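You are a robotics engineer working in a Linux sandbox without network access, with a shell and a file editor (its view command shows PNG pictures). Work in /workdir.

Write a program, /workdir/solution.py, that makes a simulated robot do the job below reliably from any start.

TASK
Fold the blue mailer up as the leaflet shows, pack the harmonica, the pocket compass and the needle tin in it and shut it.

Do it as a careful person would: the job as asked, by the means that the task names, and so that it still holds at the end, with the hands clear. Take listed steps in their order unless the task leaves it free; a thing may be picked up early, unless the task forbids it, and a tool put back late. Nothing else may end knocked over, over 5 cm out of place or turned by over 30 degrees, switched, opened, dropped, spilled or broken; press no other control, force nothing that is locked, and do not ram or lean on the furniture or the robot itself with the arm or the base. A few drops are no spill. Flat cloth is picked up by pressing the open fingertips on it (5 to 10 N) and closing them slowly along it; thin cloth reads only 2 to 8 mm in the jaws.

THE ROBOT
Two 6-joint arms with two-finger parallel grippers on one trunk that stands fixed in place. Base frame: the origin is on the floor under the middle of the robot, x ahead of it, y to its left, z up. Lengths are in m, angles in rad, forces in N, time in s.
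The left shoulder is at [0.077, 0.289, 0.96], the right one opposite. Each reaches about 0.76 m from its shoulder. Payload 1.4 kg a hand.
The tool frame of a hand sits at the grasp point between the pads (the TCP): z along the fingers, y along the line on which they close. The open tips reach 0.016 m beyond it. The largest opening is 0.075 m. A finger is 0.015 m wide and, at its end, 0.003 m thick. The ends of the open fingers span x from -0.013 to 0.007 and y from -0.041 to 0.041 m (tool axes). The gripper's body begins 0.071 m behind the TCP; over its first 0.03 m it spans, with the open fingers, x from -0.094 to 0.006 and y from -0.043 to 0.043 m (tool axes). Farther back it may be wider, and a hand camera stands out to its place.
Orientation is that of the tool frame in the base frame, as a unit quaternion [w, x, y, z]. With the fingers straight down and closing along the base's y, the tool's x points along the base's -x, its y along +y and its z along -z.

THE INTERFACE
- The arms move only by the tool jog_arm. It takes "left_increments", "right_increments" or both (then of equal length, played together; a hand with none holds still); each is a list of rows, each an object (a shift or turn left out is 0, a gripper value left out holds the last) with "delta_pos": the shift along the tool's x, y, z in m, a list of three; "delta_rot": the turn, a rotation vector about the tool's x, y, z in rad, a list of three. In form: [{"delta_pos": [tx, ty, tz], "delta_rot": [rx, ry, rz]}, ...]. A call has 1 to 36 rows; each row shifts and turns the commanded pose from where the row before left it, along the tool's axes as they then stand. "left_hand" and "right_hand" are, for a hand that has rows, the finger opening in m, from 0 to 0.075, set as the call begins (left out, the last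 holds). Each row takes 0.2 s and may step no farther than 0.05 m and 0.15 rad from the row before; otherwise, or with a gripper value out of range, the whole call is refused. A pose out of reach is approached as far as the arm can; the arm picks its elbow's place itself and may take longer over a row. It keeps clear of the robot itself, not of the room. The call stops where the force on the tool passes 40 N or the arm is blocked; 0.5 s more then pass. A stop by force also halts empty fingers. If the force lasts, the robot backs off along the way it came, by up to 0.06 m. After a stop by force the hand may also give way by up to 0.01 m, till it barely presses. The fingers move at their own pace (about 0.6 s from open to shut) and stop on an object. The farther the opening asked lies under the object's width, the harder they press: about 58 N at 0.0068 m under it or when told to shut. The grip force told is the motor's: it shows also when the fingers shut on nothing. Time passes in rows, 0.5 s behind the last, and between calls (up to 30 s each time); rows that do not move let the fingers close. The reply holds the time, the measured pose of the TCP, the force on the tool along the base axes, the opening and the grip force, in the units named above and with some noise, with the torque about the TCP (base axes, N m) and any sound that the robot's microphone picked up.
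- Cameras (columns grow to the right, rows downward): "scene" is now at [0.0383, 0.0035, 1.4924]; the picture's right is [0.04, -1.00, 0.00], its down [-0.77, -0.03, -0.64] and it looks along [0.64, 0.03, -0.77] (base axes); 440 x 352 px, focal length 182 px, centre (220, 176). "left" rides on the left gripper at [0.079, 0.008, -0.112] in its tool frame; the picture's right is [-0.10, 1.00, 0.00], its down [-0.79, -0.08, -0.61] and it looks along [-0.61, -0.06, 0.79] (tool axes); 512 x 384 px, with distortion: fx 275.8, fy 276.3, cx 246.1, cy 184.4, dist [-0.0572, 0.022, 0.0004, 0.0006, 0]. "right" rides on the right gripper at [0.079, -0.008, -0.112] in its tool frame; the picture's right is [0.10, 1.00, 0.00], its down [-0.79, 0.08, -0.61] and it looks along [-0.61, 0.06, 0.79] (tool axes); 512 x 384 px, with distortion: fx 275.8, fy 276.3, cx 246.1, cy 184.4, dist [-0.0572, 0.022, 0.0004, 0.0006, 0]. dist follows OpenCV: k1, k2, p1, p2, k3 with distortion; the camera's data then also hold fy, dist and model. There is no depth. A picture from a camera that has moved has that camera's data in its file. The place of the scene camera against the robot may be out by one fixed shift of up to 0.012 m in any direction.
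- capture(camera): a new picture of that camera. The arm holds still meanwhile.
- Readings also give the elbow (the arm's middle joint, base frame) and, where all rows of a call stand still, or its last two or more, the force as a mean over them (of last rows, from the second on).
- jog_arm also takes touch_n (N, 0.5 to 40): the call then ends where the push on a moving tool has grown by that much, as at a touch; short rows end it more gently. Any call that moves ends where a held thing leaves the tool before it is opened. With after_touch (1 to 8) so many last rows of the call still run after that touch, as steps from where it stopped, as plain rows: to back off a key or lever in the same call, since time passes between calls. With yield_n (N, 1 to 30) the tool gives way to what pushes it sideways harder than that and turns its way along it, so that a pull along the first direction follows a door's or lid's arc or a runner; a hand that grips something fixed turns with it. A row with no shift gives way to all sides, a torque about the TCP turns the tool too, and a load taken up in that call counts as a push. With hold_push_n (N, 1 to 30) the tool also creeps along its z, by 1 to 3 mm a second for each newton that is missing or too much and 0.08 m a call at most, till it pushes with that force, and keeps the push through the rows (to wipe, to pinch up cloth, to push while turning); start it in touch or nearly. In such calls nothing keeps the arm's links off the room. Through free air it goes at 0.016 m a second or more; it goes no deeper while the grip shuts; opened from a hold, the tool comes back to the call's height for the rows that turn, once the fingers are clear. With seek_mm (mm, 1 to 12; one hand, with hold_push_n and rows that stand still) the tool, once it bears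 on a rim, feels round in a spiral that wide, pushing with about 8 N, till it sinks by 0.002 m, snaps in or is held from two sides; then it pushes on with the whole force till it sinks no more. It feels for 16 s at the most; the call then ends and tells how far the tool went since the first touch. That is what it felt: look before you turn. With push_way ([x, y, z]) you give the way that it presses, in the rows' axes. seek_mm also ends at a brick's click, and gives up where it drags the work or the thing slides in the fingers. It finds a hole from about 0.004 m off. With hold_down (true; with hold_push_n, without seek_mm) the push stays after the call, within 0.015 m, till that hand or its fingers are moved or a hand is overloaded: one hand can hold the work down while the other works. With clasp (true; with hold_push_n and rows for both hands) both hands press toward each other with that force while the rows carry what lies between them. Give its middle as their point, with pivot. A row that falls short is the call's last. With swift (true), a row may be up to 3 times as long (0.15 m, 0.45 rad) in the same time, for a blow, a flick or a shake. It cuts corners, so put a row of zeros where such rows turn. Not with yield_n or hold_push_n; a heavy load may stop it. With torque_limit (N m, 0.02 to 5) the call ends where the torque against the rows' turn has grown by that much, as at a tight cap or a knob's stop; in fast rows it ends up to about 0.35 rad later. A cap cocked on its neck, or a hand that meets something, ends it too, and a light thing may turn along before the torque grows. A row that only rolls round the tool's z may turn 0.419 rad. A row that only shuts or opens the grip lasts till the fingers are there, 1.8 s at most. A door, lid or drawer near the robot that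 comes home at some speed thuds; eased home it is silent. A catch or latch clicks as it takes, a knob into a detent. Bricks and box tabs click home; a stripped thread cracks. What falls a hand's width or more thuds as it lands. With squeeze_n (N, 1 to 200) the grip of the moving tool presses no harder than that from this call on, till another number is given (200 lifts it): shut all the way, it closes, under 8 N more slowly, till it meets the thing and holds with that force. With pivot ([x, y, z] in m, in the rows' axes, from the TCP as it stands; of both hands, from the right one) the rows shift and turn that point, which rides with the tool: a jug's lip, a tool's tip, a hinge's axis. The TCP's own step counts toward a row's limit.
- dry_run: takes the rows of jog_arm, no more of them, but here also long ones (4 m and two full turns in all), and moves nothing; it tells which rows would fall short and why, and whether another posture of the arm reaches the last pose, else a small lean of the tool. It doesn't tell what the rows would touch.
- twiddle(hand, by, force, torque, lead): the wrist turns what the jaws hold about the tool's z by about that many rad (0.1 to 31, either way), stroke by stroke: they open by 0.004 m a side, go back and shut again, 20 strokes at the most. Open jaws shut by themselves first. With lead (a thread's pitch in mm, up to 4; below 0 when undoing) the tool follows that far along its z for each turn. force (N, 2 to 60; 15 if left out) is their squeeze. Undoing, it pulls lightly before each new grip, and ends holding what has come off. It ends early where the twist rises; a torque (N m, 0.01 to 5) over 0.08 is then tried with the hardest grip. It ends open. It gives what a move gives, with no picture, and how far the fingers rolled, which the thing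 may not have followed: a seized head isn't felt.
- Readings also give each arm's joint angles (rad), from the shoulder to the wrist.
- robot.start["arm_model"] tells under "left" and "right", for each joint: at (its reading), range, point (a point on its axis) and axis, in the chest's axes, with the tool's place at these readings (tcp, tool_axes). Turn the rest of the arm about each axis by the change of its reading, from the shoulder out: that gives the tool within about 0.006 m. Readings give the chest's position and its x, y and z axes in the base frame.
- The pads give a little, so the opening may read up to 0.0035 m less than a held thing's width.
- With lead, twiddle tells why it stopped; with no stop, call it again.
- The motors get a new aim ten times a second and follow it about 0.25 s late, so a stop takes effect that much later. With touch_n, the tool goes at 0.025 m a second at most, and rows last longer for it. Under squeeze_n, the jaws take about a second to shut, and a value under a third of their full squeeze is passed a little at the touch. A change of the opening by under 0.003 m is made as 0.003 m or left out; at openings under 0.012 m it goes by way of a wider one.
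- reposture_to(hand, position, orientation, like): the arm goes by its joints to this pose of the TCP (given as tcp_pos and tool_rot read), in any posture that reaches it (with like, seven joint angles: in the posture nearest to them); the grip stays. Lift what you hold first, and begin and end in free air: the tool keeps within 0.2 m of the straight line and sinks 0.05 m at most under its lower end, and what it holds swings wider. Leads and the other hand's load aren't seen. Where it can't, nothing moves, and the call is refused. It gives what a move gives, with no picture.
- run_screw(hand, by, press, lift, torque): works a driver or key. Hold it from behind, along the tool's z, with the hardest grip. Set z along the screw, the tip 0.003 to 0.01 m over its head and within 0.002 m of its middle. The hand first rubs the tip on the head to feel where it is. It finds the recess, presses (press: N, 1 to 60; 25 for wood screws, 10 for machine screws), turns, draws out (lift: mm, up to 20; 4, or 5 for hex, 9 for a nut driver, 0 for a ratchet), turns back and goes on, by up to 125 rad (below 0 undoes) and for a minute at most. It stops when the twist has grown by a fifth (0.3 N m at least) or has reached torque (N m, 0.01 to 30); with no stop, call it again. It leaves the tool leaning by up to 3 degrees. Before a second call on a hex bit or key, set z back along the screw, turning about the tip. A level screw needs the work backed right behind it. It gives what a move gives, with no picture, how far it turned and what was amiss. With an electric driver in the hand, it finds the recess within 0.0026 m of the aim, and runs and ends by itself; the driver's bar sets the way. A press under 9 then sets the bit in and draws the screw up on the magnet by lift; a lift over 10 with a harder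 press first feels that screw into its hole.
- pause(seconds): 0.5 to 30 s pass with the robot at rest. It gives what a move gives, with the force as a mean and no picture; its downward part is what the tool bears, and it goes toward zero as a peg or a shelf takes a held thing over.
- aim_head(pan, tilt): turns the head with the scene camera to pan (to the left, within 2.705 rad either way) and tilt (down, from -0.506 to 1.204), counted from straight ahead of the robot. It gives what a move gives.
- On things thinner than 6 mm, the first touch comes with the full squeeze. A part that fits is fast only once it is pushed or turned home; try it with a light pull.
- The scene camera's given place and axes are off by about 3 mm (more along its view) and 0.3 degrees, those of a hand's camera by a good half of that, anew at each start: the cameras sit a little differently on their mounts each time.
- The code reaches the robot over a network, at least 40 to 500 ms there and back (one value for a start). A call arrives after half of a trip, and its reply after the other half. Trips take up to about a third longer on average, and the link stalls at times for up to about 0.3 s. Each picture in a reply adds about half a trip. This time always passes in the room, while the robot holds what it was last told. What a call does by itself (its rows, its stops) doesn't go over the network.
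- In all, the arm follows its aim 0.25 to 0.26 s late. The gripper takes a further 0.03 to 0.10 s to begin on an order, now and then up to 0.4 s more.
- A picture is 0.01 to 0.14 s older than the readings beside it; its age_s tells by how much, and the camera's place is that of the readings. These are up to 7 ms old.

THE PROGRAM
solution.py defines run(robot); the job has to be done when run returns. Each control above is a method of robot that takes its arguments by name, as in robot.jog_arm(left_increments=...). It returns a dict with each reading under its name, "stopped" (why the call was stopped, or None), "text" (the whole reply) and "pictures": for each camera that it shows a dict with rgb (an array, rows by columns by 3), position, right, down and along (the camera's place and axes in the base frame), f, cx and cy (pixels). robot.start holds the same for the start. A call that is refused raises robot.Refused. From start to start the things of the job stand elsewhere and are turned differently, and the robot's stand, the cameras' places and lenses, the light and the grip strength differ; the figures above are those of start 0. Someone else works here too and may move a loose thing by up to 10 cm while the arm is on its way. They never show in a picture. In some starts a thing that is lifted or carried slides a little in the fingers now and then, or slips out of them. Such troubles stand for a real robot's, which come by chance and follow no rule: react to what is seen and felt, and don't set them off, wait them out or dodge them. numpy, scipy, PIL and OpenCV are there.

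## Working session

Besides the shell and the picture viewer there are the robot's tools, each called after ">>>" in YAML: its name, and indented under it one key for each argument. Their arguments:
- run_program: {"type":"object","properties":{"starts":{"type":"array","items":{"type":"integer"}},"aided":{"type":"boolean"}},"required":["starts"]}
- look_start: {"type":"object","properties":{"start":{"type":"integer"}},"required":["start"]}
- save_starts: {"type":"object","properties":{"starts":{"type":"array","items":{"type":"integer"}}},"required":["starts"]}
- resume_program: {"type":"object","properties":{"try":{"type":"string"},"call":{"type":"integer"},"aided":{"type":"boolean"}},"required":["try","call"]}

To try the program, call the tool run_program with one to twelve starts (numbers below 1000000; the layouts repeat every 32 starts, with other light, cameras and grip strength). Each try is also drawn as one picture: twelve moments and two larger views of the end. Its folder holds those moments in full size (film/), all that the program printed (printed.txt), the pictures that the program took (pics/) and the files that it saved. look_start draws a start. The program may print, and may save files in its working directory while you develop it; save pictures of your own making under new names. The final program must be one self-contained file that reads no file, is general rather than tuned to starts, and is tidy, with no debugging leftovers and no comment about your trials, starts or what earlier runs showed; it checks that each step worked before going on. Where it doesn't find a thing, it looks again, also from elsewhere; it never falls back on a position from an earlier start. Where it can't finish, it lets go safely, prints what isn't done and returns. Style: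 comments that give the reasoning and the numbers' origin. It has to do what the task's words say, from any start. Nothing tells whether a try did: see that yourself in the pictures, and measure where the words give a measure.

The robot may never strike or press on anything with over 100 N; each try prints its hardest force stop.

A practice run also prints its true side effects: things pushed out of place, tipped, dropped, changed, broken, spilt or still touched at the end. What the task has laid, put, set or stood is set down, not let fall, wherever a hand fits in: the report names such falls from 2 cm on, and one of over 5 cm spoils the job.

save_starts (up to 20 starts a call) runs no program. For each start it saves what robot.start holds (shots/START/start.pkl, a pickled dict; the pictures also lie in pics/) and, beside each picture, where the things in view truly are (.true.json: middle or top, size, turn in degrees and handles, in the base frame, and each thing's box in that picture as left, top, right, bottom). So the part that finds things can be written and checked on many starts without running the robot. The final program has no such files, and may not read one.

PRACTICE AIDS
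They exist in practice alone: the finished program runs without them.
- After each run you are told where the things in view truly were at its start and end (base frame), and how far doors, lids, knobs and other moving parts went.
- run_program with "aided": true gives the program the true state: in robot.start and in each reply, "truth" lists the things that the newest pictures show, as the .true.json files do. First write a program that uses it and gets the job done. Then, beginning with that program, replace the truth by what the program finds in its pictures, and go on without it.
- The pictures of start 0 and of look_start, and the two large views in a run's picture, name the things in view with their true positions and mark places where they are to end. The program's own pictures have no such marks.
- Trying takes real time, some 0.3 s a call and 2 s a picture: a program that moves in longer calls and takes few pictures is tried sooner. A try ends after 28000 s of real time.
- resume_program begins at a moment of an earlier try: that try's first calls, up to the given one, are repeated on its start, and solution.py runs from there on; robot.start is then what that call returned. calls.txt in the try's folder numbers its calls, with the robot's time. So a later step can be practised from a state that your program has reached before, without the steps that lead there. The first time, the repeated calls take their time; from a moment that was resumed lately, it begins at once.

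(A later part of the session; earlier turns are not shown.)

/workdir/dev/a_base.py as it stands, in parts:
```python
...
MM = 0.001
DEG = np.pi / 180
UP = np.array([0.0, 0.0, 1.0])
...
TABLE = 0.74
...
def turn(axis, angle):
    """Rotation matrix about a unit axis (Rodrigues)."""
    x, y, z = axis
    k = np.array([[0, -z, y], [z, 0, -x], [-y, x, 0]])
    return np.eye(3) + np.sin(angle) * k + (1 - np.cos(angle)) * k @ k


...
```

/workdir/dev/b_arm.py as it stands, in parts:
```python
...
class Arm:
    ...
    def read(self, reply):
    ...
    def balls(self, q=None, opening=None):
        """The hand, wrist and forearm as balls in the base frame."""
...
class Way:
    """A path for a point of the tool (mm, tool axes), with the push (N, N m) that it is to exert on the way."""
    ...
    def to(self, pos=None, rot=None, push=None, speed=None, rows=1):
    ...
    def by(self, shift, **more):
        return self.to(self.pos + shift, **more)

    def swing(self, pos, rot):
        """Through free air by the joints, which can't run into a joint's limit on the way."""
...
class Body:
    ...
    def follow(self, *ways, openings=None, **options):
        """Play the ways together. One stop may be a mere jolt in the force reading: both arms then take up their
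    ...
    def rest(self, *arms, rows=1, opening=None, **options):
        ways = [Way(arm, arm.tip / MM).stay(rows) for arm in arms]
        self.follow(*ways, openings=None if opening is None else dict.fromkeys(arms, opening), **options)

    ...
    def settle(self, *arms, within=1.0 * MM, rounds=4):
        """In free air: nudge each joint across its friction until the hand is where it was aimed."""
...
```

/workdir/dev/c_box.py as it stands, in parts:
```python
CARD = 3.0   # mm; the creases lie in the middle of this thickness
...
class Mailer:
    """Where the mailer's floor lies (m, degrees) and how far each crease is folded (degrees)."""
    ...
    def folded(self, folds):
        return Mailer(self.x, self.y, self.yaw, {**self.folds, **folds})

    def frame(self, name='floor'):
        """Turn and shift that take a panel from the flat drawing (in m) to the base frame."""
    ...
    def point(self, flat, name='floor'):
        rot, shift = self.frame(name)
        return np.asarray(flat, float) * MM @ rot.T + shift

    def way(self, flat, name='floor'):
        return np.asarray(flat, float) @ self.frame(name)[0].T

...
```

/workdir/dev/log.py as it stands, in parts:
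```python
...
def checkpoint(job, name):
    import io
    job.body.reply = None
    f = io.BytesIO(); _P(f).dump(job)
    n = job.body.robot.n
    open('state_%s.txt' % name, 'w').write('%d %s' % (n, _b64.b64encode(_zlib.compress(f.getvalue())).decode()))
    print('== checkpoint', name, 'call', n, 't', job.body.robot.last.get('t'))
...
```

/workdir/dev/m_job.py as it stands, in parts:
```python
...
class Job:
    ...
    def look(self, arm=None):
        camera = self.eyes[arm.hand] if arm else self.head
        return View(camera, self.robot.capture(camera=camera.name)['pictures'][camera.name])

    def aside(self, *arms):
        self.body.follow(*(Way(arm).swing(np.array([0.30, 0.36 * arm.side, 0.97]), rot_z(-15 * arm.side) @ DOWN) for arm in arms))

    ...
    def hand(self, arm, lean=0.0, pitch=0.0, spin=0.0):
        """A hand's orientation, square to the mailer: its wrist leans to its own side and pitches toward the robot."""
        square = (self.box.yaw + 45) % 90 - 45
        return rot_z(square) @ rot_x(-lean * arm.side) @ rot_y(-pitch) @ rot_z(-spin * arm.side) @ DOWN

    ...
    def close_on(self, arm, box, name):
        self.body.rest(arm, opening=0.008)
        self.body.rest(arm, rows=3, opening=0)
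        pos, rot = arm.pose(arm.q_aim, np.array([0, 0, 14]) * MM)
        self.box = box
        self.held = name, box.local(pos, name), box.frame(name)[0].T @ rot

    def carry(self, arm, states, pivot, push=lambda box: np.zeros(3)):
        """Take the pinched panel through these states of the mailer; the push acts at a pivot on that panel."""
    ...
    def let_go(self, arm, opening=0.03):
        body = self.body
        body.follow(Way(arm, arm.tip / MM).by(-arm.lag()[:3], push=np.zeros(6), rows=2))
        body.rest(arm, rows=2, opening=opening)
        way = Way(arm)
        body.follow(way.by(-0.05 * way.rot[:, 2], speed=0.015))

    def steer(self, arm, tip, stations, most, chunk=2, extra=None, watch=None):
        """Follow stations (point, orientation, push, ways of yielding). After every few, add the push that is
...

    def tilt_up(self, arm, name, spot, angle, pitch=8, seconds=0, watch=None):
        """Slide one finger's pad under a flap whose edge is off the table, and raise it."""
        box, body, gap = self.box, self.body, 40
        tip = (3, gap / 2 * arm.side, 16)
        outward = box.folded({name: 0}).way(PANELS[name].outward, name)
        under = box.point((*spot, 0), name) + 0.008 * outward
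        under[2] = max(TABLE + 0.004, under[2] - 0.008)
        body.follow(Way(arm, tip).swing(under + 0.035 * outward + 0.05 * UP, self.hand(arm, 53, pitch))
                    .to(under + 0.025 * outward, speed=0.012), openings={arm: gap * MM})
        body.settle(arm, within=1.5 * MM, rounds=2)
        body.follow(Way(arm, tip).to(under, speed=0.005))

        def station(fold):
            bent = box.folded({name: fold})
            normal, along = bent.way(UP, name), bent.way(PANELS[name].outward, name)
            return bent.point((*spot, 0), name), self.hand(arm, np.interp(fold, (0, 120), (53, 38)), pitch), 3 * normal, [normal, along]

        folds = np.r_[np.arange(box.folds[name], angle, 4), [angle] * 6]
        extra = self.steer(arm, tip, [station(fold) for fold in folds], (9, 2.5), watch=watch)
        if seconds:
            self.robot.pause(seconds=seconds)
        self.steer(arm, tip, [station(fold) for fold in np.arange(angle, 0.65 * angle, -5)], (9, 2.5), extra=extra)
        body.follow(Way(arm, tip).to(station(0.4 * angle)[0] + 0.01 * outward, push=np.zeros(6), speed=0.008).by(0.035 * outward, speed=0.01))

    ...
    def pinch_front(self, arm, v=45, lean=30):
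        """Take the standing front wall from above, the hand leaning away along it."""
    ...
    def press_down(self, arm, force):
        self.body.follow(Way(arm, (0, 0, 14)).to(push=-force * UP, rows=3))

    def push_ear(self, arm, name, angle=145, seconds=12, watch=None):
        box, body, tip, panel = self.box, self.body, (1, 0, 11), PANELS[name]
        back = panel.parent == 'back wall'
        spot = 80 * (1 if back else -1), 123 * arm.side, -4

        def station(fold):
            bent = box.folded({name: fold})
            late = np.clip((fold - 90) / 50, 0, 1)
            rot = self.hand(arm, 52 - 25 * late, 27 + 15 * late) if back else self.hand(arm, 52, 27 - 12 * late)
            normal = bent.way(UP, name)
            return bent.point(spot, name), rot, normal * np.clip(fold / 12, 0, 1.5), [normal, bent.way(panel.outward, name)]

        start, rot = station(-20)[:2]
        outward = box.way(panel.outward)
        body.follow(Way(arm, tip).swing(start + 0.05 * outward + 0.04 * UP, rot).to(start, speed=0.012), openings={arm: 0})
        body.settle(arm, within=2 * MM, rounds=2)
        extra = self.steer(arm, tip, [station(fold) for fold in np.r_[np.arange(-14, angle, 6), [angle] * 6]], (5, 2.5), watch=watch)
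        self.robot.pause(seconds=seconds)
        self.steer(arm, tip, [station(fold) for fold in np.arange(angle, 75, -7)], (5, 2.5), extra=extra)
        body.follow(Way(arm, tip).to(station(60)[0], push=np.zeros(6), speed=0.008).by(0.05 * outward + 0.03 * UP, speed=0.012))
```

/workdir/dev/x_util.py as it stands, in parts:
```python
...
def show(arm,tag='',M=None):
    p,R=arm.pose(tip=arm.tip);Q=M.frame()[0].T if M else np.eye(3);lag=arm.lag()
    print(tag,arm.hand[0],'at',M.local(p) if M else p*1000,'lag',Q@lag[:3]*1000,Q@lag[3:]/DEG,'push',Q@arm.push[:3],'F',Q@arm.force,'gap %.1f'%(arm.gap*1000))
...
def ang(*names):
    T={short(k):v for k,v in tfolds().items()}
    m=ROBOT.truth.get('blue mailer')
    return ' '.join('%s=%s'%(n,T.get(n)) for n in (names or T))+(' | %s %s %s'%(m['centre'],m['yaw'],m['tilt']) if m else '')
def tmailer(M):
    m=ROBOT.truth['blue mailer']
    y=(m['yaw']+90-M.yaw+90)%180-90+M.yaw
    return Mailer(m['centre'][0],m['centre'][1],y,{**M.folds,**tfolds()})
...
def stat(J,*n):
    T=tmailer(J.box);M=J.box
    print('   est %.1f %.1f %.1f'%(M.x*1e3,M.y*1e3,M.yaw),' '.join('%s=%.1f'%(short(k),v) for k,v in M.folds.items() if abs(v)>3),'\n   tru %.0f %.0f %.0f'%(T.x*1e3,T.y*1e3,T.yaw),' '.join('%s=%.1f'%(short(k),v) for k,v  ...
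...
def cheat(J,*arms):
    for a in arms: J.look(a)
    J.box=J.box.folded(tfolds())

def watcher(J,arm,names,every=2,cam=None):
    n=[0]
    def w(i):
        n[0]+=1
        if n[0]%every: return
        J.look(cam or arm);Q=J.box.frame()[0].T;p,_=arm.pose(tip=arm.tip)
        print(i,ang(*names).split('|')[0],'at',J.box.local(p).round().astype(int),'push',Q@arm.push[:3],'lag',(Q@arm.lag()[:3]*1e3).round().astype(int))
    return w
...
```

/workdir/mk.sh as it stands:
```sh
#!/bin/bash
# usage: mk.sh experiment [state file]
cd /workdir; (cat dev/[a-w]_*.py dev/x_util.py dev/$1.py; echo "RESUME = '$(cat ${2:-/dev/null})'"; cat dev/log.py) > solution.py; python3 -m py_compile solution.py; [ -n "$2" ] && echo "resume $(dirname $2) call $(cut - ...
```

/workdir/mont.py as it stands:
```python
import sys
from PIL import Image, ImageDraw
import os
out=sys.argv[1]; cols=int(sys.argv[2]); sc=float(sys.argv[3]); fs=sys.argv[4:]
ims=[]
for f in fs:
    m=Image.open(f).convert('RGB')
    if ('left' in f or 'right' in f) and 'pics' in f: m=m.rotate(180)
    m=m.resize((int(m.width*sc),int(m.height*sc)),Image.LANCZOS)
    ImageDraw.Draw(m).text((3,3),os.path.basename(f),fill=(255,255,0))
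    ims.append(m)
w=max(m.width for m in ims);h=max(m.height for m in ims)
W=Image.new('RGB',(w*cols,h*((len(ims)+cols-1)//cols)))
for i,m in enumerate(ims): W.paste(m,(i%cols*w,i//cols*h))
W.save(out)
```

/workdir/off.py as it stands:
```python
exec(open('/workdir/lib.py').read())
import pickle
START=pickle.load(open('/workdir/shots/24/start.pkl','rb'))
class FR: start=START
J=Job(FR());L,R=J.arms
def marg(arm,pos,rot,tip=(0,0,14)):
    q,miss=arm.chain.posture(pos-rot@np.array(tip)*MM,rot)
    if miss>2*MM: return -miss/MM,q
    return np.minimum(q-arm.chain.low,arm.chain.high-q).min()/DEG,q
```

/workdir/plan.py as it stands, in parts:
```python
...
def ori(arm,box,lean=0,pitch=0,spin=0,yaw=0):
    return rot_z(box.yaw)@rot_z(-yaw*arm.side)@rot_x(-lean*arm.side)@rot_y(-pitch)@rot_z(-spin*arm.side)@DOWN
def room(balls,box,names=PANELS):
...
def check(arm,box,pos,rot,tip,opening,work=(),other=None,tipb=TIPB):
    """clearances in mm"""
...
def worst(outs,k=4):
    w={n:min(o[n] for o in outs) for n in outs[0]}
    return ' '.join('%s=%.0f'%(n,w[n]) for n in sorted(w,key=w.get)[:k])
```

>>> resume_program:
  try: "runs/041_start24"
  call: 353
  aided: true

```text
start 24: the program ran to its end; ended at 598 s after 56 calls; force stops 0; side effects: order box front is still touched; picture: runs/042_start24/film.png
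truly, at the start (base frame, m): blue mailer middle [0.516, 0.025, 0.741], turned 5.0 degrees; harmonica middle [0.409, -0.269, 0.748], turned -166.0 degrees; blue mailer inside top [0.515, 0.029, 0.743], turned 5.0 degrees; pocket compass middle [0.431, -0.373, 0.748], turned -74.0 degrees; needle tin middle [0.592, 0.411, 0.748], turned -175.0 degrees; blue mailer left front ear middle [0.416, -0.067, 0.741], turned to -0.0 degrees (shut 90.0, open 0.0); blue mailer left inner wall middle [0.328, 0.007, 0.741], turned to -0.0 degrees (shut 90.0, open 0.0); blue mailer left wall top middle [0.362, 0.01, 0.741], turned to -0.0 degrees (shut 90.0, open 0.0); blue mailer left outer wall middle [0.396, 0.013, 0.741], turned to -0.0 degrees (shut 90.0, open 0.0); blue mailer front wall middle [0.524, -0.058, 0.741], turned to 0.0 degrees (shut 90.0, open 0.0); blue mailer left back ear middle [0.401, 0.096, 0.741], turned to 0.0 degrees (shut 90.0, open 0.0); blue mailer left lid wing middle [0.401, 0.179, 0.741], turned to 0.0 degrees (shut 90.0, open 0.0); blue mailer back wall middle [0.508, 0.107, 0.741], turned to -0.0 degrees (shut 90.0, open 0.0); blue mailer lid middle [0.5, 0.188, 0.741], turned to -0.0 degrees (shut 90.0, open 0.0); blue mailer right front ear middle [0.63, -0.047, 0.741], turned to -0.0 degrees (shut 90.0, open 0.0); blue mailer tuck flap middle [0.493, 0.266, 0.741], turned to -0.0 degrees (shut 90.0, open 0.0)
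truly, at the end (base frame, m): blue mailer middle [0.425, 0.052, 0.742], turned -89.0 degrees; harmonica middle [0.409, -0.269, 0.748], turned -166.0 degrees; blue mailer inside top [0.429, 0.052, 0.743], turned -89.0 degrees; pocket compass middle [0.431, -0.373, 0.748], turned -74.0 degrees; needle tin middle [0.592, 0.411, 0.748], turned -175.0 degrees; blue mailer front wall middle [0.373, 0.052, 0.773], turned to 89.1 degrees (shut 90.0, open 0.0); blue mailer left front ear middle [0.369, 0.159, 0.771], turned to -5.5 degrees (shut 90.0, open 0.0); blue mailer right inner wall middle [0.427, -0.136, 0.742], turned to -0.0 degrees (shut 90.0, open 0.0); blue mailer right wall top middle [0.426, -0.103, 0.742], turned to -0.0 degrees (shut 90.0, open 0.0); blue mailer left outer wall middle [0.423, 0.172, 0.742], turned to 0.9 degrees (shut 90.0, open 0.0); blue mailer right lid wing middle [0.516, -0.047, 0.847], turned to -0.4 degrees (shut 90.0, open 0.0); blue mailer right back ear middle [0.466, -0.033, 0.777], turned to 86.7 degrees (shut 90.0, open 0.0); blue mailer right outer wall middle [0.426, -0.068, 0.742], turned to 0.5 degrees (shut 90.0, open 0.0); blue mailer back wall middle [0.487, 0.053, 0.771], turned to 70.5 degrees (shut 90.0, open 0.0); blue mailer left back ear middle [0.485, 0.161, 0.77], turned to -1.1 degrees (shut 90.0, open 0.0); blue mailer right front ear middle [0.396, -0.033, 0.772], turned to 89.5 degrees (shut 90.0, open 0.0)
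truly, parts that move: blue mailer left front ear turns from 90 (shut) to 0 (open) degrees: -0 at the start, -5.7 to -0 on the way, -5.5 at the end; blue mailer left inner wall turns from 90 (shut) to 0 (open) degrees: -0 at the start, -0 to -0 on the way, -0 at the end; blue mailer left wall top turns from 90 (shut) to 0 (open) degrees: -0 at the start, -0 to -0 on the way, -0 at the end; blue mailer left outer wall turns from 90 (shut) to 0 (open) degrees: -0 at the start, -0 to 1.1 on the way, 0.9 at the end; blue mailer front wall turns from 90 (shut) to 0 (open) degrees: 0 at the start, 0 to 92.8 on the way, 89.1 at the end; blue mailer left back ear turns from 90 (shut) to 0 (open) degrees: 0 at the start, -1.3 to 0 on the way, -1.1 at the end; blue mailer left lid wing turns from 90 (shut) to 0 (open) degrees: 0 at the start, 0 to 0.1 on the way, 0.1 at the end; blue mailer back wall turns from 90 (shut) to 0 (open) degrees: -0 at the start, -0 to 88.8 on the way, 70.5 at the end
5 fw=92.7 bw=72.5 rfe=89.6 rbe=86.8  at [ 70 -71  35] push [-0.7  0.   1.2] lag [ 1 -1  3]
11 fw=92.8 bw=79.7 rfe=89.6 rbe=86.8  at [ 64 -71  38] push [-1.1  0.   2.5] lag [ 1 -1  3]
   est 424.0 52.0 0.0 fw=92.8 bw=79.7 tf=16.8 lfe=-5.6 rfe=89.6 rbe=86.8 rlw=-7.7 
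   tru 424 52 1 fw=92.8 bw=79.7 tf=16.8 lfe=-5.6 lbe=-1.2 rfe=89.6 rbe=86.8 rlw=-7.7
   est 424.0 52.0 0.0 fw=92.7 bw=67.9 tf=16.8 lfe=-5.6 rfe=89.6 rbe=86.8 
   tru 425 53 1 fw=92.7 bw=67.9 tf=16.8 lfe=-5.6 lbe=-1.2 rfe=89.6 rbe=86.8 rlw=-2.5
5 fw=91.4 bw=73.9 rfe=89.5 rbe=86.8  at [ 71 -72  37] push [0.  0.  0.6] lag [0 0 1]
11 fw=92.7 bw=85.5 rfe=89.5 rbe=86.8  at [ 61 -72  41] push [-1.4  0.   1. ] lag [-5  0  2]
   est 424.0 52.0 0.0 fw=92.7 bw=87.0 tf=16.8 lfe=-5.5 rfe=89.5 rbe=86.8 rlw=-10.0 
   tru 424 52 1 fw=92.7 bw=87.0 l=-2.6 tf=16.8 lfe=-5.5 lbe=-1.1 rfe=89.5 rbe=86.8 rlw=-10.0
   est 424.0 52.0 0.0 fw=90.8 bw=70.7 tf=16.8 lfe=-5.5 rfe=89.5 rbe=86.8 
   tru 425 53 1 fw=90.8 bw=70.7 l=-1.1 tf=16.8 lfe=-5.5 lbe=-1.1 rfe=89.5 rbe=86.8 rlw=-1.8
5 fw=92.3 bw=71.8 rfe=89.5 rbe=86.7  at [ 72 -71  36] push [0.8 0.  0.5] lag [ 0 -1  1]
11 fw=92.7 bw=86.2 rfe=89.5 rbe=86.7  at [ 59 -73  39] push [-1.2  0.   1.7] lag [-4  1  3]
   est 424.0 52.0 0.0 fw=92.7 bw=87.9 l=-4.1 tf=16.8 lfe=-5.5 rfe=89.5 rbe=86.7 rlw=-8.5 
   tru 423 52 0 fw=92.7 bw=87.9 l=-4.1 tf=16.8 lfe=-5.5 lbe=-1.1 rfe=89.5 rbe=86.7 rlw=-8.5
   est 424.0 52.0 0.0 fw=91.2 bw=70.5 tf=16.8 lfe=-5.5 rfe=89.5 rbe=86.7 
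   tru 425 53 1 fw=91.2 bw=70.5 l=-1.2 tf=16.8 lfe=-5.5 lbe=-1.1 low=1.1 rfe=89.5 rbe=86.7
   est 424.0 52.0 0.0 fw=89.1 bw=70.5 tf=16.8 lfe=-5.5 rfe=89.5 rbe=86.7 
   tru 425 52 1 fw=89.1 bw=70.5 l=-1.2 tf=16.8 lfe=-5.5 lbe=-1.1 rfe=89.5 rbe=86.7
== checkpoint ears call 409 t None
```

```bash
cd /workdir; python3 - <<'EOF'
s=open('dev/m_job.py').read()
s=s.replace('''    def tilt_up(self, arm, name, spot, angle, pitch=8, seconds=0, watch=None):''','''    def tilt_up(self, arm, name, spot, angle, pitch=8, seconds=0, watch=None, height=None, under_way=None):''')
s=s.replace('''        under[2] = max(TABLE + 0.004, under[2] - 0.008)
        body.follow(Way(arm, tip).swing(under + 0.035''','''        under[2] = max(TABLE + 0.004, under[2] - 0.008) if height is None else TABLE + height
        body.follow(Way(arm, tip).swing(under + 0.035''')
s=s.replace('''        body.follow(Way(arm, tip).to(under, speed=0.005))

        def station(fold):
            bent = box.folded({name: fold})
            normal, along''','''        body.follow(Way(arm, tip).to(under, speed=0.005))
        if under_way:
            under_way()

        def station(fold):
            bent = box.folded({name: fold})
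            normal, along''')
s+='''
    def roll_box(self, arm, angle):
        """Tip the pinched mailer about the edge of its floor on the holder's side."""
        name, spot, rot = self.held
        edge, spin = self.box.point((0, 88 * arm.side, 0)), turn(self.box.way((1, 0, 0)), -angle * arm.side * DEG)
        pos, rot = edge + spin @ (self.box.point(spot, name) - edge), spin @ self.box.frame(name)[0] @ rot
        self.body.follow(Way(arm, (0, 0, 14)).to(push=np.zeros(6), rows=2).to(pos + angle * MM * UP, rot, rows=4))
        self.body.settle(arm, within=1.5 * MM, rounds=2)

    def roll_in(self, arm, watch=None):
        box, body, side, gap = self.box, self.body, arm.side, 50
        tip = (2, -side * gap / 2, 15)

        def station(v, w, lean, force, slope):
            normal = box.way((0, side * np.sin(slope * DEG), -np.cos(slope * DEG)))
            along = box.way((0, -side * np.cos(slope * DEG), -np.sin(slope * DEG)))
            return box.point((-5, side * v, w)), self.hand(arm, lean, 28), force * normal, [normal, along]

        keys = [(88.3 + 108 * np.cos(a * DEG), 108 * np.sin(a * DEG), 52, 1.5 * min(1, (a - 30) / 40), a - 180) for a in range(30, 91, 5)]
        keys += [(v, w, lean, 3, slope) for v, w, lean, slope in np.vstack([np.linspace(a, b, 5)[1:] for a, b in (
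            ((88, 108, 52, -90), (70, 102, 50, -68)), ((70, 102, 50, -68), (55, 91, 45, -45)), ((55, 91, 45, -45), (47, 78, 34, -22)),
            ((47, 78, 34, -22), (44.7, 66, 25, 0)), ((44.7, 66, 25, 0), (42, 50, 15, 20)), ((42, 50, 15, 20), (40.5, 35, 6, 35)))])]
        stations = [station(*key) for key in keys]
        start, rot = stations[0][:2]
        body.follow(Way(arm, tip).to(start + box.way((0, 0.04 * side, 0.01)), rot, speed=0.015).to(start, speed=0.01), openings={arm: gap * MM})
        body.settle(arm, within=2 * MM, rounds=2)
        self.steer(arm, tip, stations + stations[-1:] * 4, (9, 2.5), watch=watch)
        for gap, w in ((42, 33), (34, 31), (26, 30), (18, 30), (12, 30)):
            push = -3 * UP * (gap - 10) / 40
            body.follow(Way(arm, (2, 0, 15)).to(box.point((-5, side * (90 - gap / 2), w)), self.hand(arm, 0, 28), push=push, rows=2), openings={arm: gap * MM})
            if watch: watch(gap);watch(gap)
        body.rest(arm, rows=3, opening=0)
        if watch: watch(0);watch(0)
'''
open('dev/m_job.py','w').write(s)
EOF
cat > dev/e10.py <<'EOF'
def main(J):
    L,R=J.arms;B=J.body;N=('fw','bw','rfe','rbe','row','rwt','riw')
    J.box=tmailer(J.box) if 0 else J.box
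    B.follow(Way(R).by(np.array([0,-0.08,0.03])))
    J.roll_box(L,5);J.look(None);J.look(R);print(ang(*N));show(L,'rolled',J.box)
    def down():
        J.look(R);print('under',ang(*N))
        J.roll_box(L,0);J.press_down(L,12);J.look(R);print('down',ang(*N))
    J.tilt_up(R,'right outer wall',(-15,-203),88,pitch=15,seconds=5,height=0.006,under_way=down,watch=watcher(J,R,N,3))
    cheat(J,R);stat(J)
    checkpoint(J,'outer')
    J.roll_in(R,watch=watcher(J,R,N,2))
    B.rest(R,rows=3,opening=0.03);B.follow(Way(R).by(np.array([-0.04,0,0.08]),speed=0.012))
    cheat(J,R,None);stat(J)
    checkpoint(J,'side')
EOF
./mk.sh e10 runs/042_start24/state_ears.txt
```

```text
resume runs/042_start24 call 409
```

>>> resume_program:
  try: "runs/042_start24"
  call: 409
  aided: true

```text
start 24: the program ran to its end; ended at 699 s after 95 calls; force stops 0; side effects: order box front is still touched; picture: runs/043_start24/film.png
truly, at the start (base frame, m): blue mailer middle [0.516, 0.025, 0.741], turned 5.0 degrees; harmonica middle [0.409, -0.269, 0.748], turned -166.0 degrees; blue mailer inside top [0.515, 0.029, 0.743], turned 5.0 degrees; pocket compass middle [0.431, -0.373, 0.748], turned -74.0 degrees; needle tin middle [0.592, 0.411, 0.748], turned -175.0 degrees; blue mailer left front ear middle [0.416, -0.067, 0.741], turned to -0.0 degrees (shut 90.0, open 0.0); blue mailer left inner wall middle [0.328, 0.007, 0.741], turned to -0.0 degrees (shut 90.0, open 0.0); blue mailer left wall top middle [0.362, 0.01, 0.741], turned to -0.0 degrees (shut 90.0, open 0.0); blue mailer left outer wall middle [0.396, 0.013, 0.741], turned to -0.0 degrees (shut 90.0, open 0.0); blue mailer front wall middle [0.524, -0.058, 0.741], turned to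 0.0 degrees (shut 90.0, open 0.0); blue mailer left back ear middle [0.401, 0.096, 0.741], turned to 0.0 degrees (shut 90.0, open 0.0); blue mailer left lid wing middle [0.401, 0.179, 0.741], turned to 0.0 degrees (shut 90.0, open 0.0); blue mailer back wall middle [0.508, 0.107, 0.741], turned to -0.0 degrees (shut 90.0, open 0.0); blue mailer lid middle [0.5, 0.188, 0.741], turned to -0.0 degrees (shut 90.0, open 0.0); blue mailer right front ear middle [0.63, -0.047, 0.741], turned to -0.0 degrees (shut 90.0, open 0.0); blue mailer tuck flap middle [0.493, 0.266, 0.741], turned to -0.0 degrees (shut 90.0, open 0.0)
truly, at the end (base frame, m): blue mailer middle [0.427, 0.055, 0.742], turned -90.0 degrees; harmonica middle [0.409, -0.269, 0.748], turned -166.0 degrees; blue mailer inside top [0.431, 0.055, 0.743], turned -90.0 degrees; pocket compass middle [0.431, -0.373, 0.748], turned -74.0 degrees; blue mailer front wall middle [0.375, 0.054, 0.773], turned to 89.3 degrees (shut 90.0, open 0.0); blue mailer left front ear middle [0.372, 0.162, 0.771], turned to -5.4 degrees (shut 90.0, open 0.0); blue mailer right inner wall middle [0.427, -0.044, 0.809], turned to 68.1 degrees (shut 90.0, open 0.0); blue mailer right front ear middle [0.398, -0.031, 0.772], turned to 89.6 degrees (shut 90.0, open 0.0); blue mailer right wall top middle [0.427, -0.073, 0.795], turned to 38.1 degrees (shut 90.0, open 0.0); blue mailer left outer wall middle [0.426, 0.175, 0.742], turned to 0.6 degrees (shut 90.0, open 0.0); blue mailer right outer wall middle [0.427, -0.053, 0.766], turned to 51.7 degrees (shut 90.0, open 0.0); blue mailer back wall middle [0.49, 0.055, 0.771], turned to 68.8 degrees (shut 90.0, open 0.0); blue mailer right back ear middle [0.468, -0.032, 0.778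], turned to 86.8 degrees (shut 90.0, open 0.0); blue mailer left back ear middle [0.489, 0.162, 0.769], turned to -0.8 degrees (shut 90.0, open 0.0); blue mailer right lid wing middle [0.52, -0.045, 0.846], turned to -0.4 degrees (shut 90.0, open 0.0); blue mailer left inner wall middle [0.426, 0.243, 0.744], turned to 1.0 degrees (shut 90.0, open 0.0)
truly, parts that move: blue mailer left front ear turns from 90 (shut) to 0 (open) degrees: -0 at the start, -5.6 to -0 on the way, -5.4 at the end; blue mailer left inner wall turns from 90 (shut) to 0 (open) degrees: -0 at the start, -0 to 1.1 on the way, 1 at the end; blue mailer left wall top turns from 90 (shut) to 0 (open) degrees: -0 at the start, -0 to 1.2 on the way, 1.1 at the end; blue mailer left outer wall turns from 90 (shut) to 0 (open) degrees: -0 at the start, -0 to 2.6 on the way, 0.6 at the end; blue mailer front wall turns from 90 (shut) to 0 (open) degrees: 0 at the start, 0 to 92.8 on the way, 89.3 at the end; blue mailer left back ear turns from 90 (shut) to 0 (open) degrees: 0 at the start, -1.2 to 0 on the way, -0.8 at the end; blue mailer left lid wing turns from 90 (shut) to 0 (open) degrees: 0 at the start, 0 to 0.1 on the way, 0.1 at the end; blue mailer back wall turns from 90 (shut) to 0 (open) degrees: -0 at the start, -0 to 87.9 on the way, 68.8 at the end
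 [ -16 -132  109] push [ 0.  -0.1  0.7] lag [ 1  0 -1]
23 fw=89.2 bw=71.0 rfe=89.5 rbe=86.7 row=82.5 rwt=6.1 riw=5.5  at [-17 -94 116] push [ 0.  -0.1  0.3] lag [2 0 0]
   est 424.0 52.0 0.0 fw=89.2 bw=71.0 tf=16.8 lfe=-5.5 rfe=89.5 rbe=86.7 row=42.7 
   tru 426 54 0 fw=89.2 bw=71.0 l=-1.1 tf=16.8 lfe=-5.5 lwt=1.2 rfe=89.5 rbe=86.7 row=42.7
== checkpoint outer call 453 t None
3 fw=89.2 bw=71.0 rfe=89.5 rbe=86.7 row=48.3 rwt=0.8 riw=0.8  at [  -4 -162   79] push [ 0.   0.1 -0.1] lag [-1 -2 -2]
7 fw=89.2 bw=71.0 rfe=89.4 rbe=86.7 row=66.6 rwt=1.3 riw=0.9  at [  -5 -133   96] push [ 0.   0.1 -0.1] lag [ 0 -1  1]
11 fw=89.2 bw=71.0 rfe=89.4 rbe=87.5 row=85.1 rwt=3.3 riw=2.5  at [ -6 -98 108] push [ 0.  -0.1  0.5] lag [1 0 0]
15 fw=89.2 bw=71.0 rfe=90.1 rbe=90.1 row=90.4 rwt=12.9 riw=11.0  at [ -6 -74 107] push [ 0.   1.1 -0.4] lag [ 1  0 -4]
19 fw=89.2 bw=71.0 rfe=90.1 rbe=91.1 row=90.4 rwt=34.2 riw=13.3  at [ -6 -58  97] push [ 0.   0.7 -1.8] lag [ 1 -1 -4]
23 fw=89.2 bw=70.9 rfe=90.7 rbe=93.9 row=90.4 rwt=55.9 riw=14.7  at [ -4 -49  83] push [ 0.   0.4 -3.2] lag [-1  0 -2]
27 fw=89.3 bw=70.7 rfe=89.6 rbe=94.0 row=89.5 rwt=67.5 riw=27.9  at [ -5 -47  67] push [ 0.  -0.3 -4.2] lag [0 2 1]
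31 fw=89.3 bw=70.5 rfe=89.6 rbe=91.6 row=88.2 rwt=70.4 riw=49.1  at [ -6 -47  51] push [ 0.  -1.1 -3.5] lag [1 4 2]
35 fw=89.3 bw=70.4 rfe=89.6 rbe=88.5 row=87.7 rwt=67.6 riw=67.7  at [ -7 -45  35] push [ 0.  -1.1 -3. ] lag [2 4 3]
39 fw=89.3 bw=70.3 rfe=89.6 rbe=88.5 row=87.7 rwt=67.2 riw=69.4  at [ -8 -44  32] push [ 0.  -0.8 -2.3] lag [3 3 2]
42 fw=89.3 bw=70.2 rfe=89.6 rbe=88.6 row=88.0 rwt=66.1 riw=75.3  at [ -8 -68  30] push [ 0.   0.  -2.4] lag [ 3 -1  3]
34 fw=89.3 bw=70.1 rfe=89.6 rbe=90.0 row=88.9 rwt=62.6 riw=88.6  at [ -7 -73  28] push [ 0.   0.  -1.8] lag [2 0 3]
26 fw=89.3 bw=70.0 rfe=89.6 rbe=89.0 row=89.0 rwt=59.9 riw=99.7  at [ -7 -77  28] push [ 0.   0.  -1.2] lag [2 0 2]
18 fw=89.3 bw=69.8 rfe=89.4 rbe=89.2 row=89.5 rwt=57.7 riw=111.0  at [ -7 -80  28] push [ 0.   0.  -0.6] lag [ 2 -1  2]
12 fw=89.3 bw=69.5 rfe=89.5 rbe=89.5 row=89.8 rwt=57.0 riw=115.0  at [ -6 -82  28] push [ 0.   0.  -0.2] lag [ 1 -2  2]
0 fw=89.3 bw=69.1 rfe=89.8 rbe=89.9 row=90.4 rwt=57.9 riw=121.6  at [ -7 -83  28] push [ 0.   0.  -0.2] lag [ 2 -1  2]
   est 424.0 52.0 0.0 fw=89.3 bw=68.8 tf=16.8 lfe=-5.4 rfe=89.6 rbe=86.8 row=51.7 rwt=38.1 riw=68.1 
   tru 427 55 0 fw=89.3 bw=68.8 tf=16.8 lfe=-5.4 lwt=1.1 rfe=89.6 rbe=86.8 row=51.7 rwt=38.1 riw=68.1
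== checkpoint side call 504 t None
```

```bash
cd /workdir; head -c 2500 runs/043_start24/printed.txt; ls runs/043_start24/pics | wc -l; python3 mont.py v/a.png 3 1 $(ls runs/043_start24/pics/*png | tail -9)
```

```text
fw=87.8 bw=70.8 rfe=89.5 rbe=86.7 row=None rwt=-0.0 riw=-0.0 | [0.423, 0.054, 0.754] -90.0 5
rolled l at [-54.6  48.1  49.4] lag [ 2.5  0.6 -0.8] [ 0.2 -0.6  0.2] push [0. 0. 0.] F [ 0.   0.3 -1.5] gap 2.6
under fw=87.4 bw=70.8 rfe=89.5 rbe=86.7 row=0.5 rwt=-0.0 riw=-0.0 | [0.423, 0.053, 0.754] -90.0 6
down fw=89.0 bw=71.0 rfe=89.5 rbe=86.7 row=4.5 rwt=2.2 riw=1.9 | [0.426, 0.054, 0.742] -90.0 0
5 fw=89.1 bw=71.0 rfe=89.5 rbe=86.7 row=17.1 rwt=7.7 riw=6.9  at [ -16 -194   42] push [ 0.  -0.6  1.2] lag [ 1 -2 -2]
11 fw=89.1 bw=71.0 rfe=89.5 rbe=86.7 row=39.1 rwt=7.3 riw=6.1  at [ -16 -171   82] push [ 0.  -0.6  1.2] lag [ 1  0 -1]
17 fw=89.1 bw=71.0 rfe=89.5 rbe=86.7 row=62.9 rwt=6.8 riw=6.0  at [ -16 -132  109] push [ 0.  -0.1  0.7] lag [ 1  0 -1]
23 fw=89.2 bw=71.0 rfe=89.5 rbe=86.7 row=82.5 rwt=6.1 riw=5.5  at [-17 -94 116] push [ 0.  -0.1  0.3] lag [2 0 0]
   est 424.0 52.0 0.0 fw=89.2 bw=71.0 tf=16.8 lfe=-5.5 rfe=89.5 rbe=86.7 row=42.7 
   tru 426 54 0 fw=89.2 bw=71.0 l=-1.1 tf=16.8 lfe=-5.5 lwt=1.2 rfe=89.5 rbe=86.7 row=42.7
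== checkpoint outer call 453 t None
3 fw=89.2 bw=71.0 rfe=89.5 rbe=86.7 row=48.3 rwt=0.8 riw=0.8  at [  -4 -162   79] push [ 0.   0.1 -0.1] lag [-1 -2 -2]
7 fw=89.2 bw=71.0 rfe=89.4 rbe=86.7 row=66.6 rwt=1.3 riw=0.9  at [  -5 -133   96] push [ 0.   0.1 -0.1] lag [ 0 -1  1]
11 fw=89.2 bw=71.0 rfe=89.4 rbe=87.5 row=85.1 rwt=3.3 riw=2.5  at [ -6 -98 108] push [ 0.  -0.1  0.5] lag [1 0 0]
15 fw=89.2 bw=71.0 rfe=90.1 rbe=90.1 row=90.4 rwt=12.9 riw=11.0  at [ -6 -74 107] push [ 0.   1.1 -0.4] lag [ 1  0 -4]
19 fw=89.2 bw=71.0 rfe=90.1 rbe=91.1 row=90.4 rwt=34.2 riw=13.3  at [ -6 -58  97] push [ 0.   0.7 -1.8] lag [ 1 -1 -4]
23 fw=89.2 bw=70.9 rfe=90.7 rbe=93.9 row=90.4 rwt=55.9 riw=14.7  at [ -4 -49  83] push [ 0.   0.4 -3.2] lag [-1  0 -2]
27 fw=89.3 bw=70.7 rfe=89.6 rbe=94.0 row=89.5 rwt=67.5 riw=27.9  at [ -5 -47  67] push [ 0.  -0.3 -4.2] lag [0 2 1]
31 fw=89.3 bw=70.5 rfe=89.6 rbe=91.6 row=88.2 rwt=70.4 riw=49.1  at [ -6 -47  51] push [ 0.  -1.1 -3.5] lag [1 4 2]
35 fw=89.3 bw=70.4 rfe=89.6 rbe=88.5 row=87.7 rwt=67.6 riw=67.7  at [ -7 -45  35] push [ 0.  -1.1 -3. ] lag [2 4 3]
39 fw=89.3 bw=70.3 rfe=89.6 rbe=88.5 row=87.7 rwt=67.2 riw=69.4  at [ -8 -44  32] push [ 0.  -0.8 -2.3] lag [3 3 2]
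42 fw=89.3 bw=70.2 rfe=89.6 rbe=88.6 row=88.0 rwt=66.1 riw=75.3  at [ -8 -68  30] push [ 0.   0.  -2.4] lag [ 3 -1  3]
34 fw=89.3 bw=70.1 rfe=89.6 rbe=90.0 row=88.9 rwt=62.6 riw=88.6  at [ -7 -73  28] push [ 0.   0.  -1.8] lag [2 0 3]
26 fw=89.356
```

View /workdir/v/a.png

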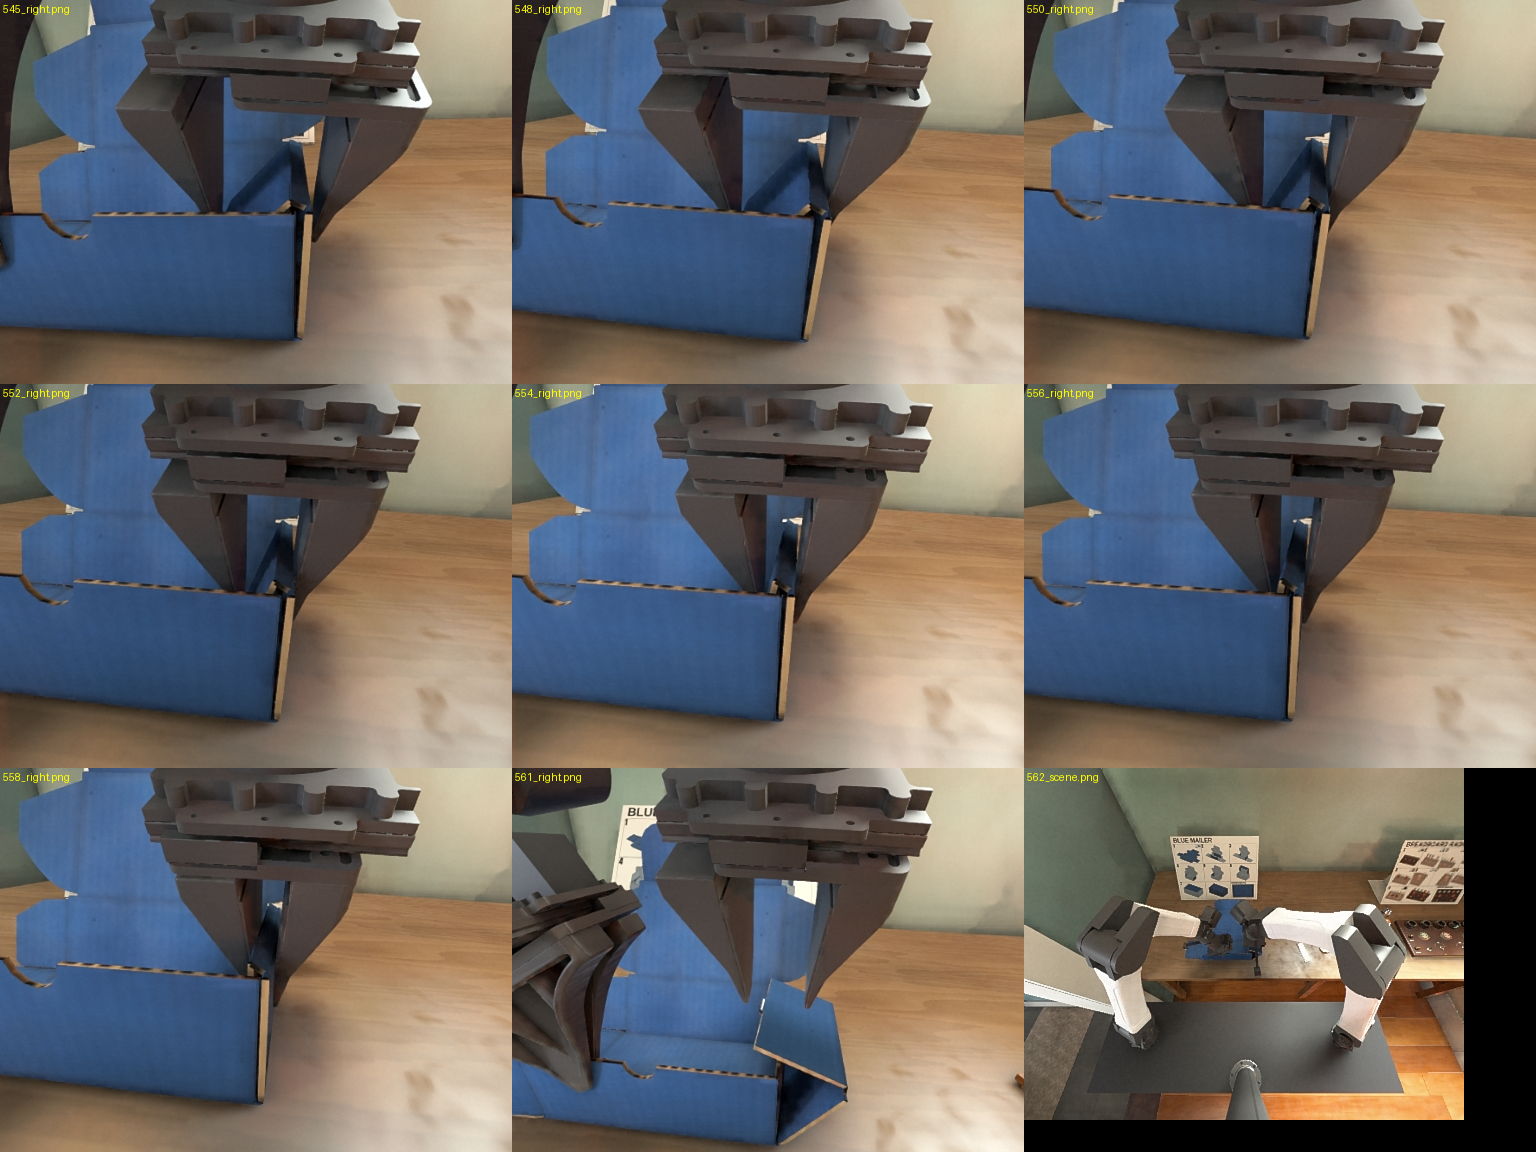

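```bash
cd /workdir; cat > p2.py <<'EOF'
exec(open('/workdir/plan.py').read())
F={'front wall':85,'back wall':81,'tuck flap':17}
for bw in (70,90):
  box=Mailer(0.42,0.05,0,{**F,'back wall':bw})
  for spin,lean,v,h in ((90,45,110,30),(90,50,110,35),(90,50,105,35),(90,55,105,38),(-90,45,80,25),(-90,40,100,25)):
    up=Mailer(0.42,0.05,0,{**F,'back wall':90})
    rot=box.frame('back wall')[0]@up.frame('back wall')[0].T@ori(L,up,lean,0,spin)
    pos=box.point((51.5+h,v,1.5),'left back ear')
    m,q=marg(L,pos,rot);b=L.balls(q,0.03)
    print(bw,spin,lean,v,h,worst([check(L,box,pos,rot,(0,0,14),30)],6),'body-wing %.0f'%room(b[[13,14,15]+list(range(29,len(b)))],box,['left lid wing'])['left lid wing'].min())
EOF
python3 p2.py
```

```text
70 90 45 110 30 llw=-10 lbe=13 joint=16 l=23 bw=29 low=31 body-wing -10
70 90 50 110 35 llw=-3 lbe=13 joint=16 table=28 bw=29 l=30 body-wing -3
70 90 50 105 35 llw=-5 lbe=13 joint=17 bw=25 l=26 table=28 body-wing -5
70 90 55 105 38 llw=-1 lbe=13 joint=17 table=18 bw=25 l=34 body-wing -1
70 -90 45 80 25 table=-2 liw=12 lbe=13 bw=13 llw=13 tf=20 body-wing 13
70 -90 40 100 25 table=7 lbe=13 bw=20 liw=21 joint=21 llw=23 body-wing 23
90 90 45 110 30 llw=-10 lbe=13 l=23 low=27 bw=29 tf=32 body-wing -10
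90 90 50 110 35 llw=-3 lbe=13 bw=29 l=30 low=32 joint=35 body-wing -3
90 90 50 105 35 llw=-5 lbe=13 bw=25 l=26 low=32 tf=33 body-wing -5
90 90 55 105 38 llw=-1 lbe=13 table=23 bw=25 joint=33 l=34 body-wing -1
90 -90 45 80 25 liw=4 table=7 lbe=13 bw=13 llw=13 lwt=18 body-wing 13
90 -90 40 100 25 lbe=13 liw=14 table=17 bw=20 llw=23 low=23 body-wing 23
```

```bash
cd /workdir; python3 - <<'EOF'
s=open('dev/m_job.py').read()
s=s.replace('''        spot = 80 * (1 if back else -1), 123 * arm.side, -4''','''        spot = 72 * (1 if back else -1), 123 * arm.side, -4''')
s=s.replace('''            rot = self.hand(arm, 52 - 25 * late, 27 + 15 * late) if back else self.hand(arm, 52, 27 - 12 * late)''','''            rot = self.hand(arm, 52, 27 - (3 if back else 12) * late)''')
s=s.replace("normal * np.clip(fold / 12, 0, 1.5)","normal * np.clip(fold / 12, 0, 1.0)")
s+='''
    def pinch_ear(self, arm):
        """Take the folded back ear from above and bear down on it, which sets the back wall upright."""
        body, tip, name, box = self.body, (0, 0, 14), arm.hand + ' back ear', self.box
        upright = box.folded({'back wall': 90, name: 90})
        spot = np.array([82, 115 * arm.side, CARD / 2])
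        rot = upright.frame(name)[0].T @ self.hand(arm, 0, 40)
        box = box.folded({name: 90})
        pos, rot = box.point(spot, name), box.frame(name)[0] @ rot
        body.follow(Way(arm, tip).swing(pos - 0.075 * rot[:, 2], rot), openings={arm: 0.036})
        body.settle(arm, within=2 * MM, rounds=2)
        body.follow(Way(arm, tip).to(pos, speed=0.012))
        body.settle(arm, within=1.5 * MM, rounds=2)
        self.close_on(arm, box, name)
        self.carry(arm, [box.folded({'back wall': a}) for a in np.linspace(box.folds['back wall'], 90, 7)], self.held[1])
'''
open('dev/m_job.py','w').write(s)
EOF
cat > dev/e11.py <<'EOF'
def main(J):
    L,R=J.arms;B=J.body
    J.look(L);J.box=tmailer(J.box)
    N=('fw','bw','rfe','rbe')
    J.push_ear(R,'right front ear',140);cheat(J,R);stat(J)
    J.push_ear(R,'right back ear',138,watch=watcher(J,R,N,3));cheat(J,R,None);stat(J)
    J.let_go(L);J.aside(L);cheat(J,None);stat(J)
    J.pinch_front(R);J.press_down(R,12);cheat(J,R);stat(J)
    N=('fw','bw','lfe','lbe')
    J.push_ear(L,'left front ear',140);cheat(J,L);stat(J)
    J.push_ear(L,'left back ear',138,watch=watcher(J,L,N,3));cheat(J,L,None);stat(J)
    J.let_go(R);J.aside(R);cheat(J,None);stat(J)
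    checkpoint(J,'ears')
    J.pinch_ear(L);J.press_down(L,12);cheat(J,L,None);stat(J)
    checkpoint(J,'held')
EOF
./mk.sh e11 runs/041_start24/state_turned.txt
```

```text
resume runs/041_start24 call 285
```

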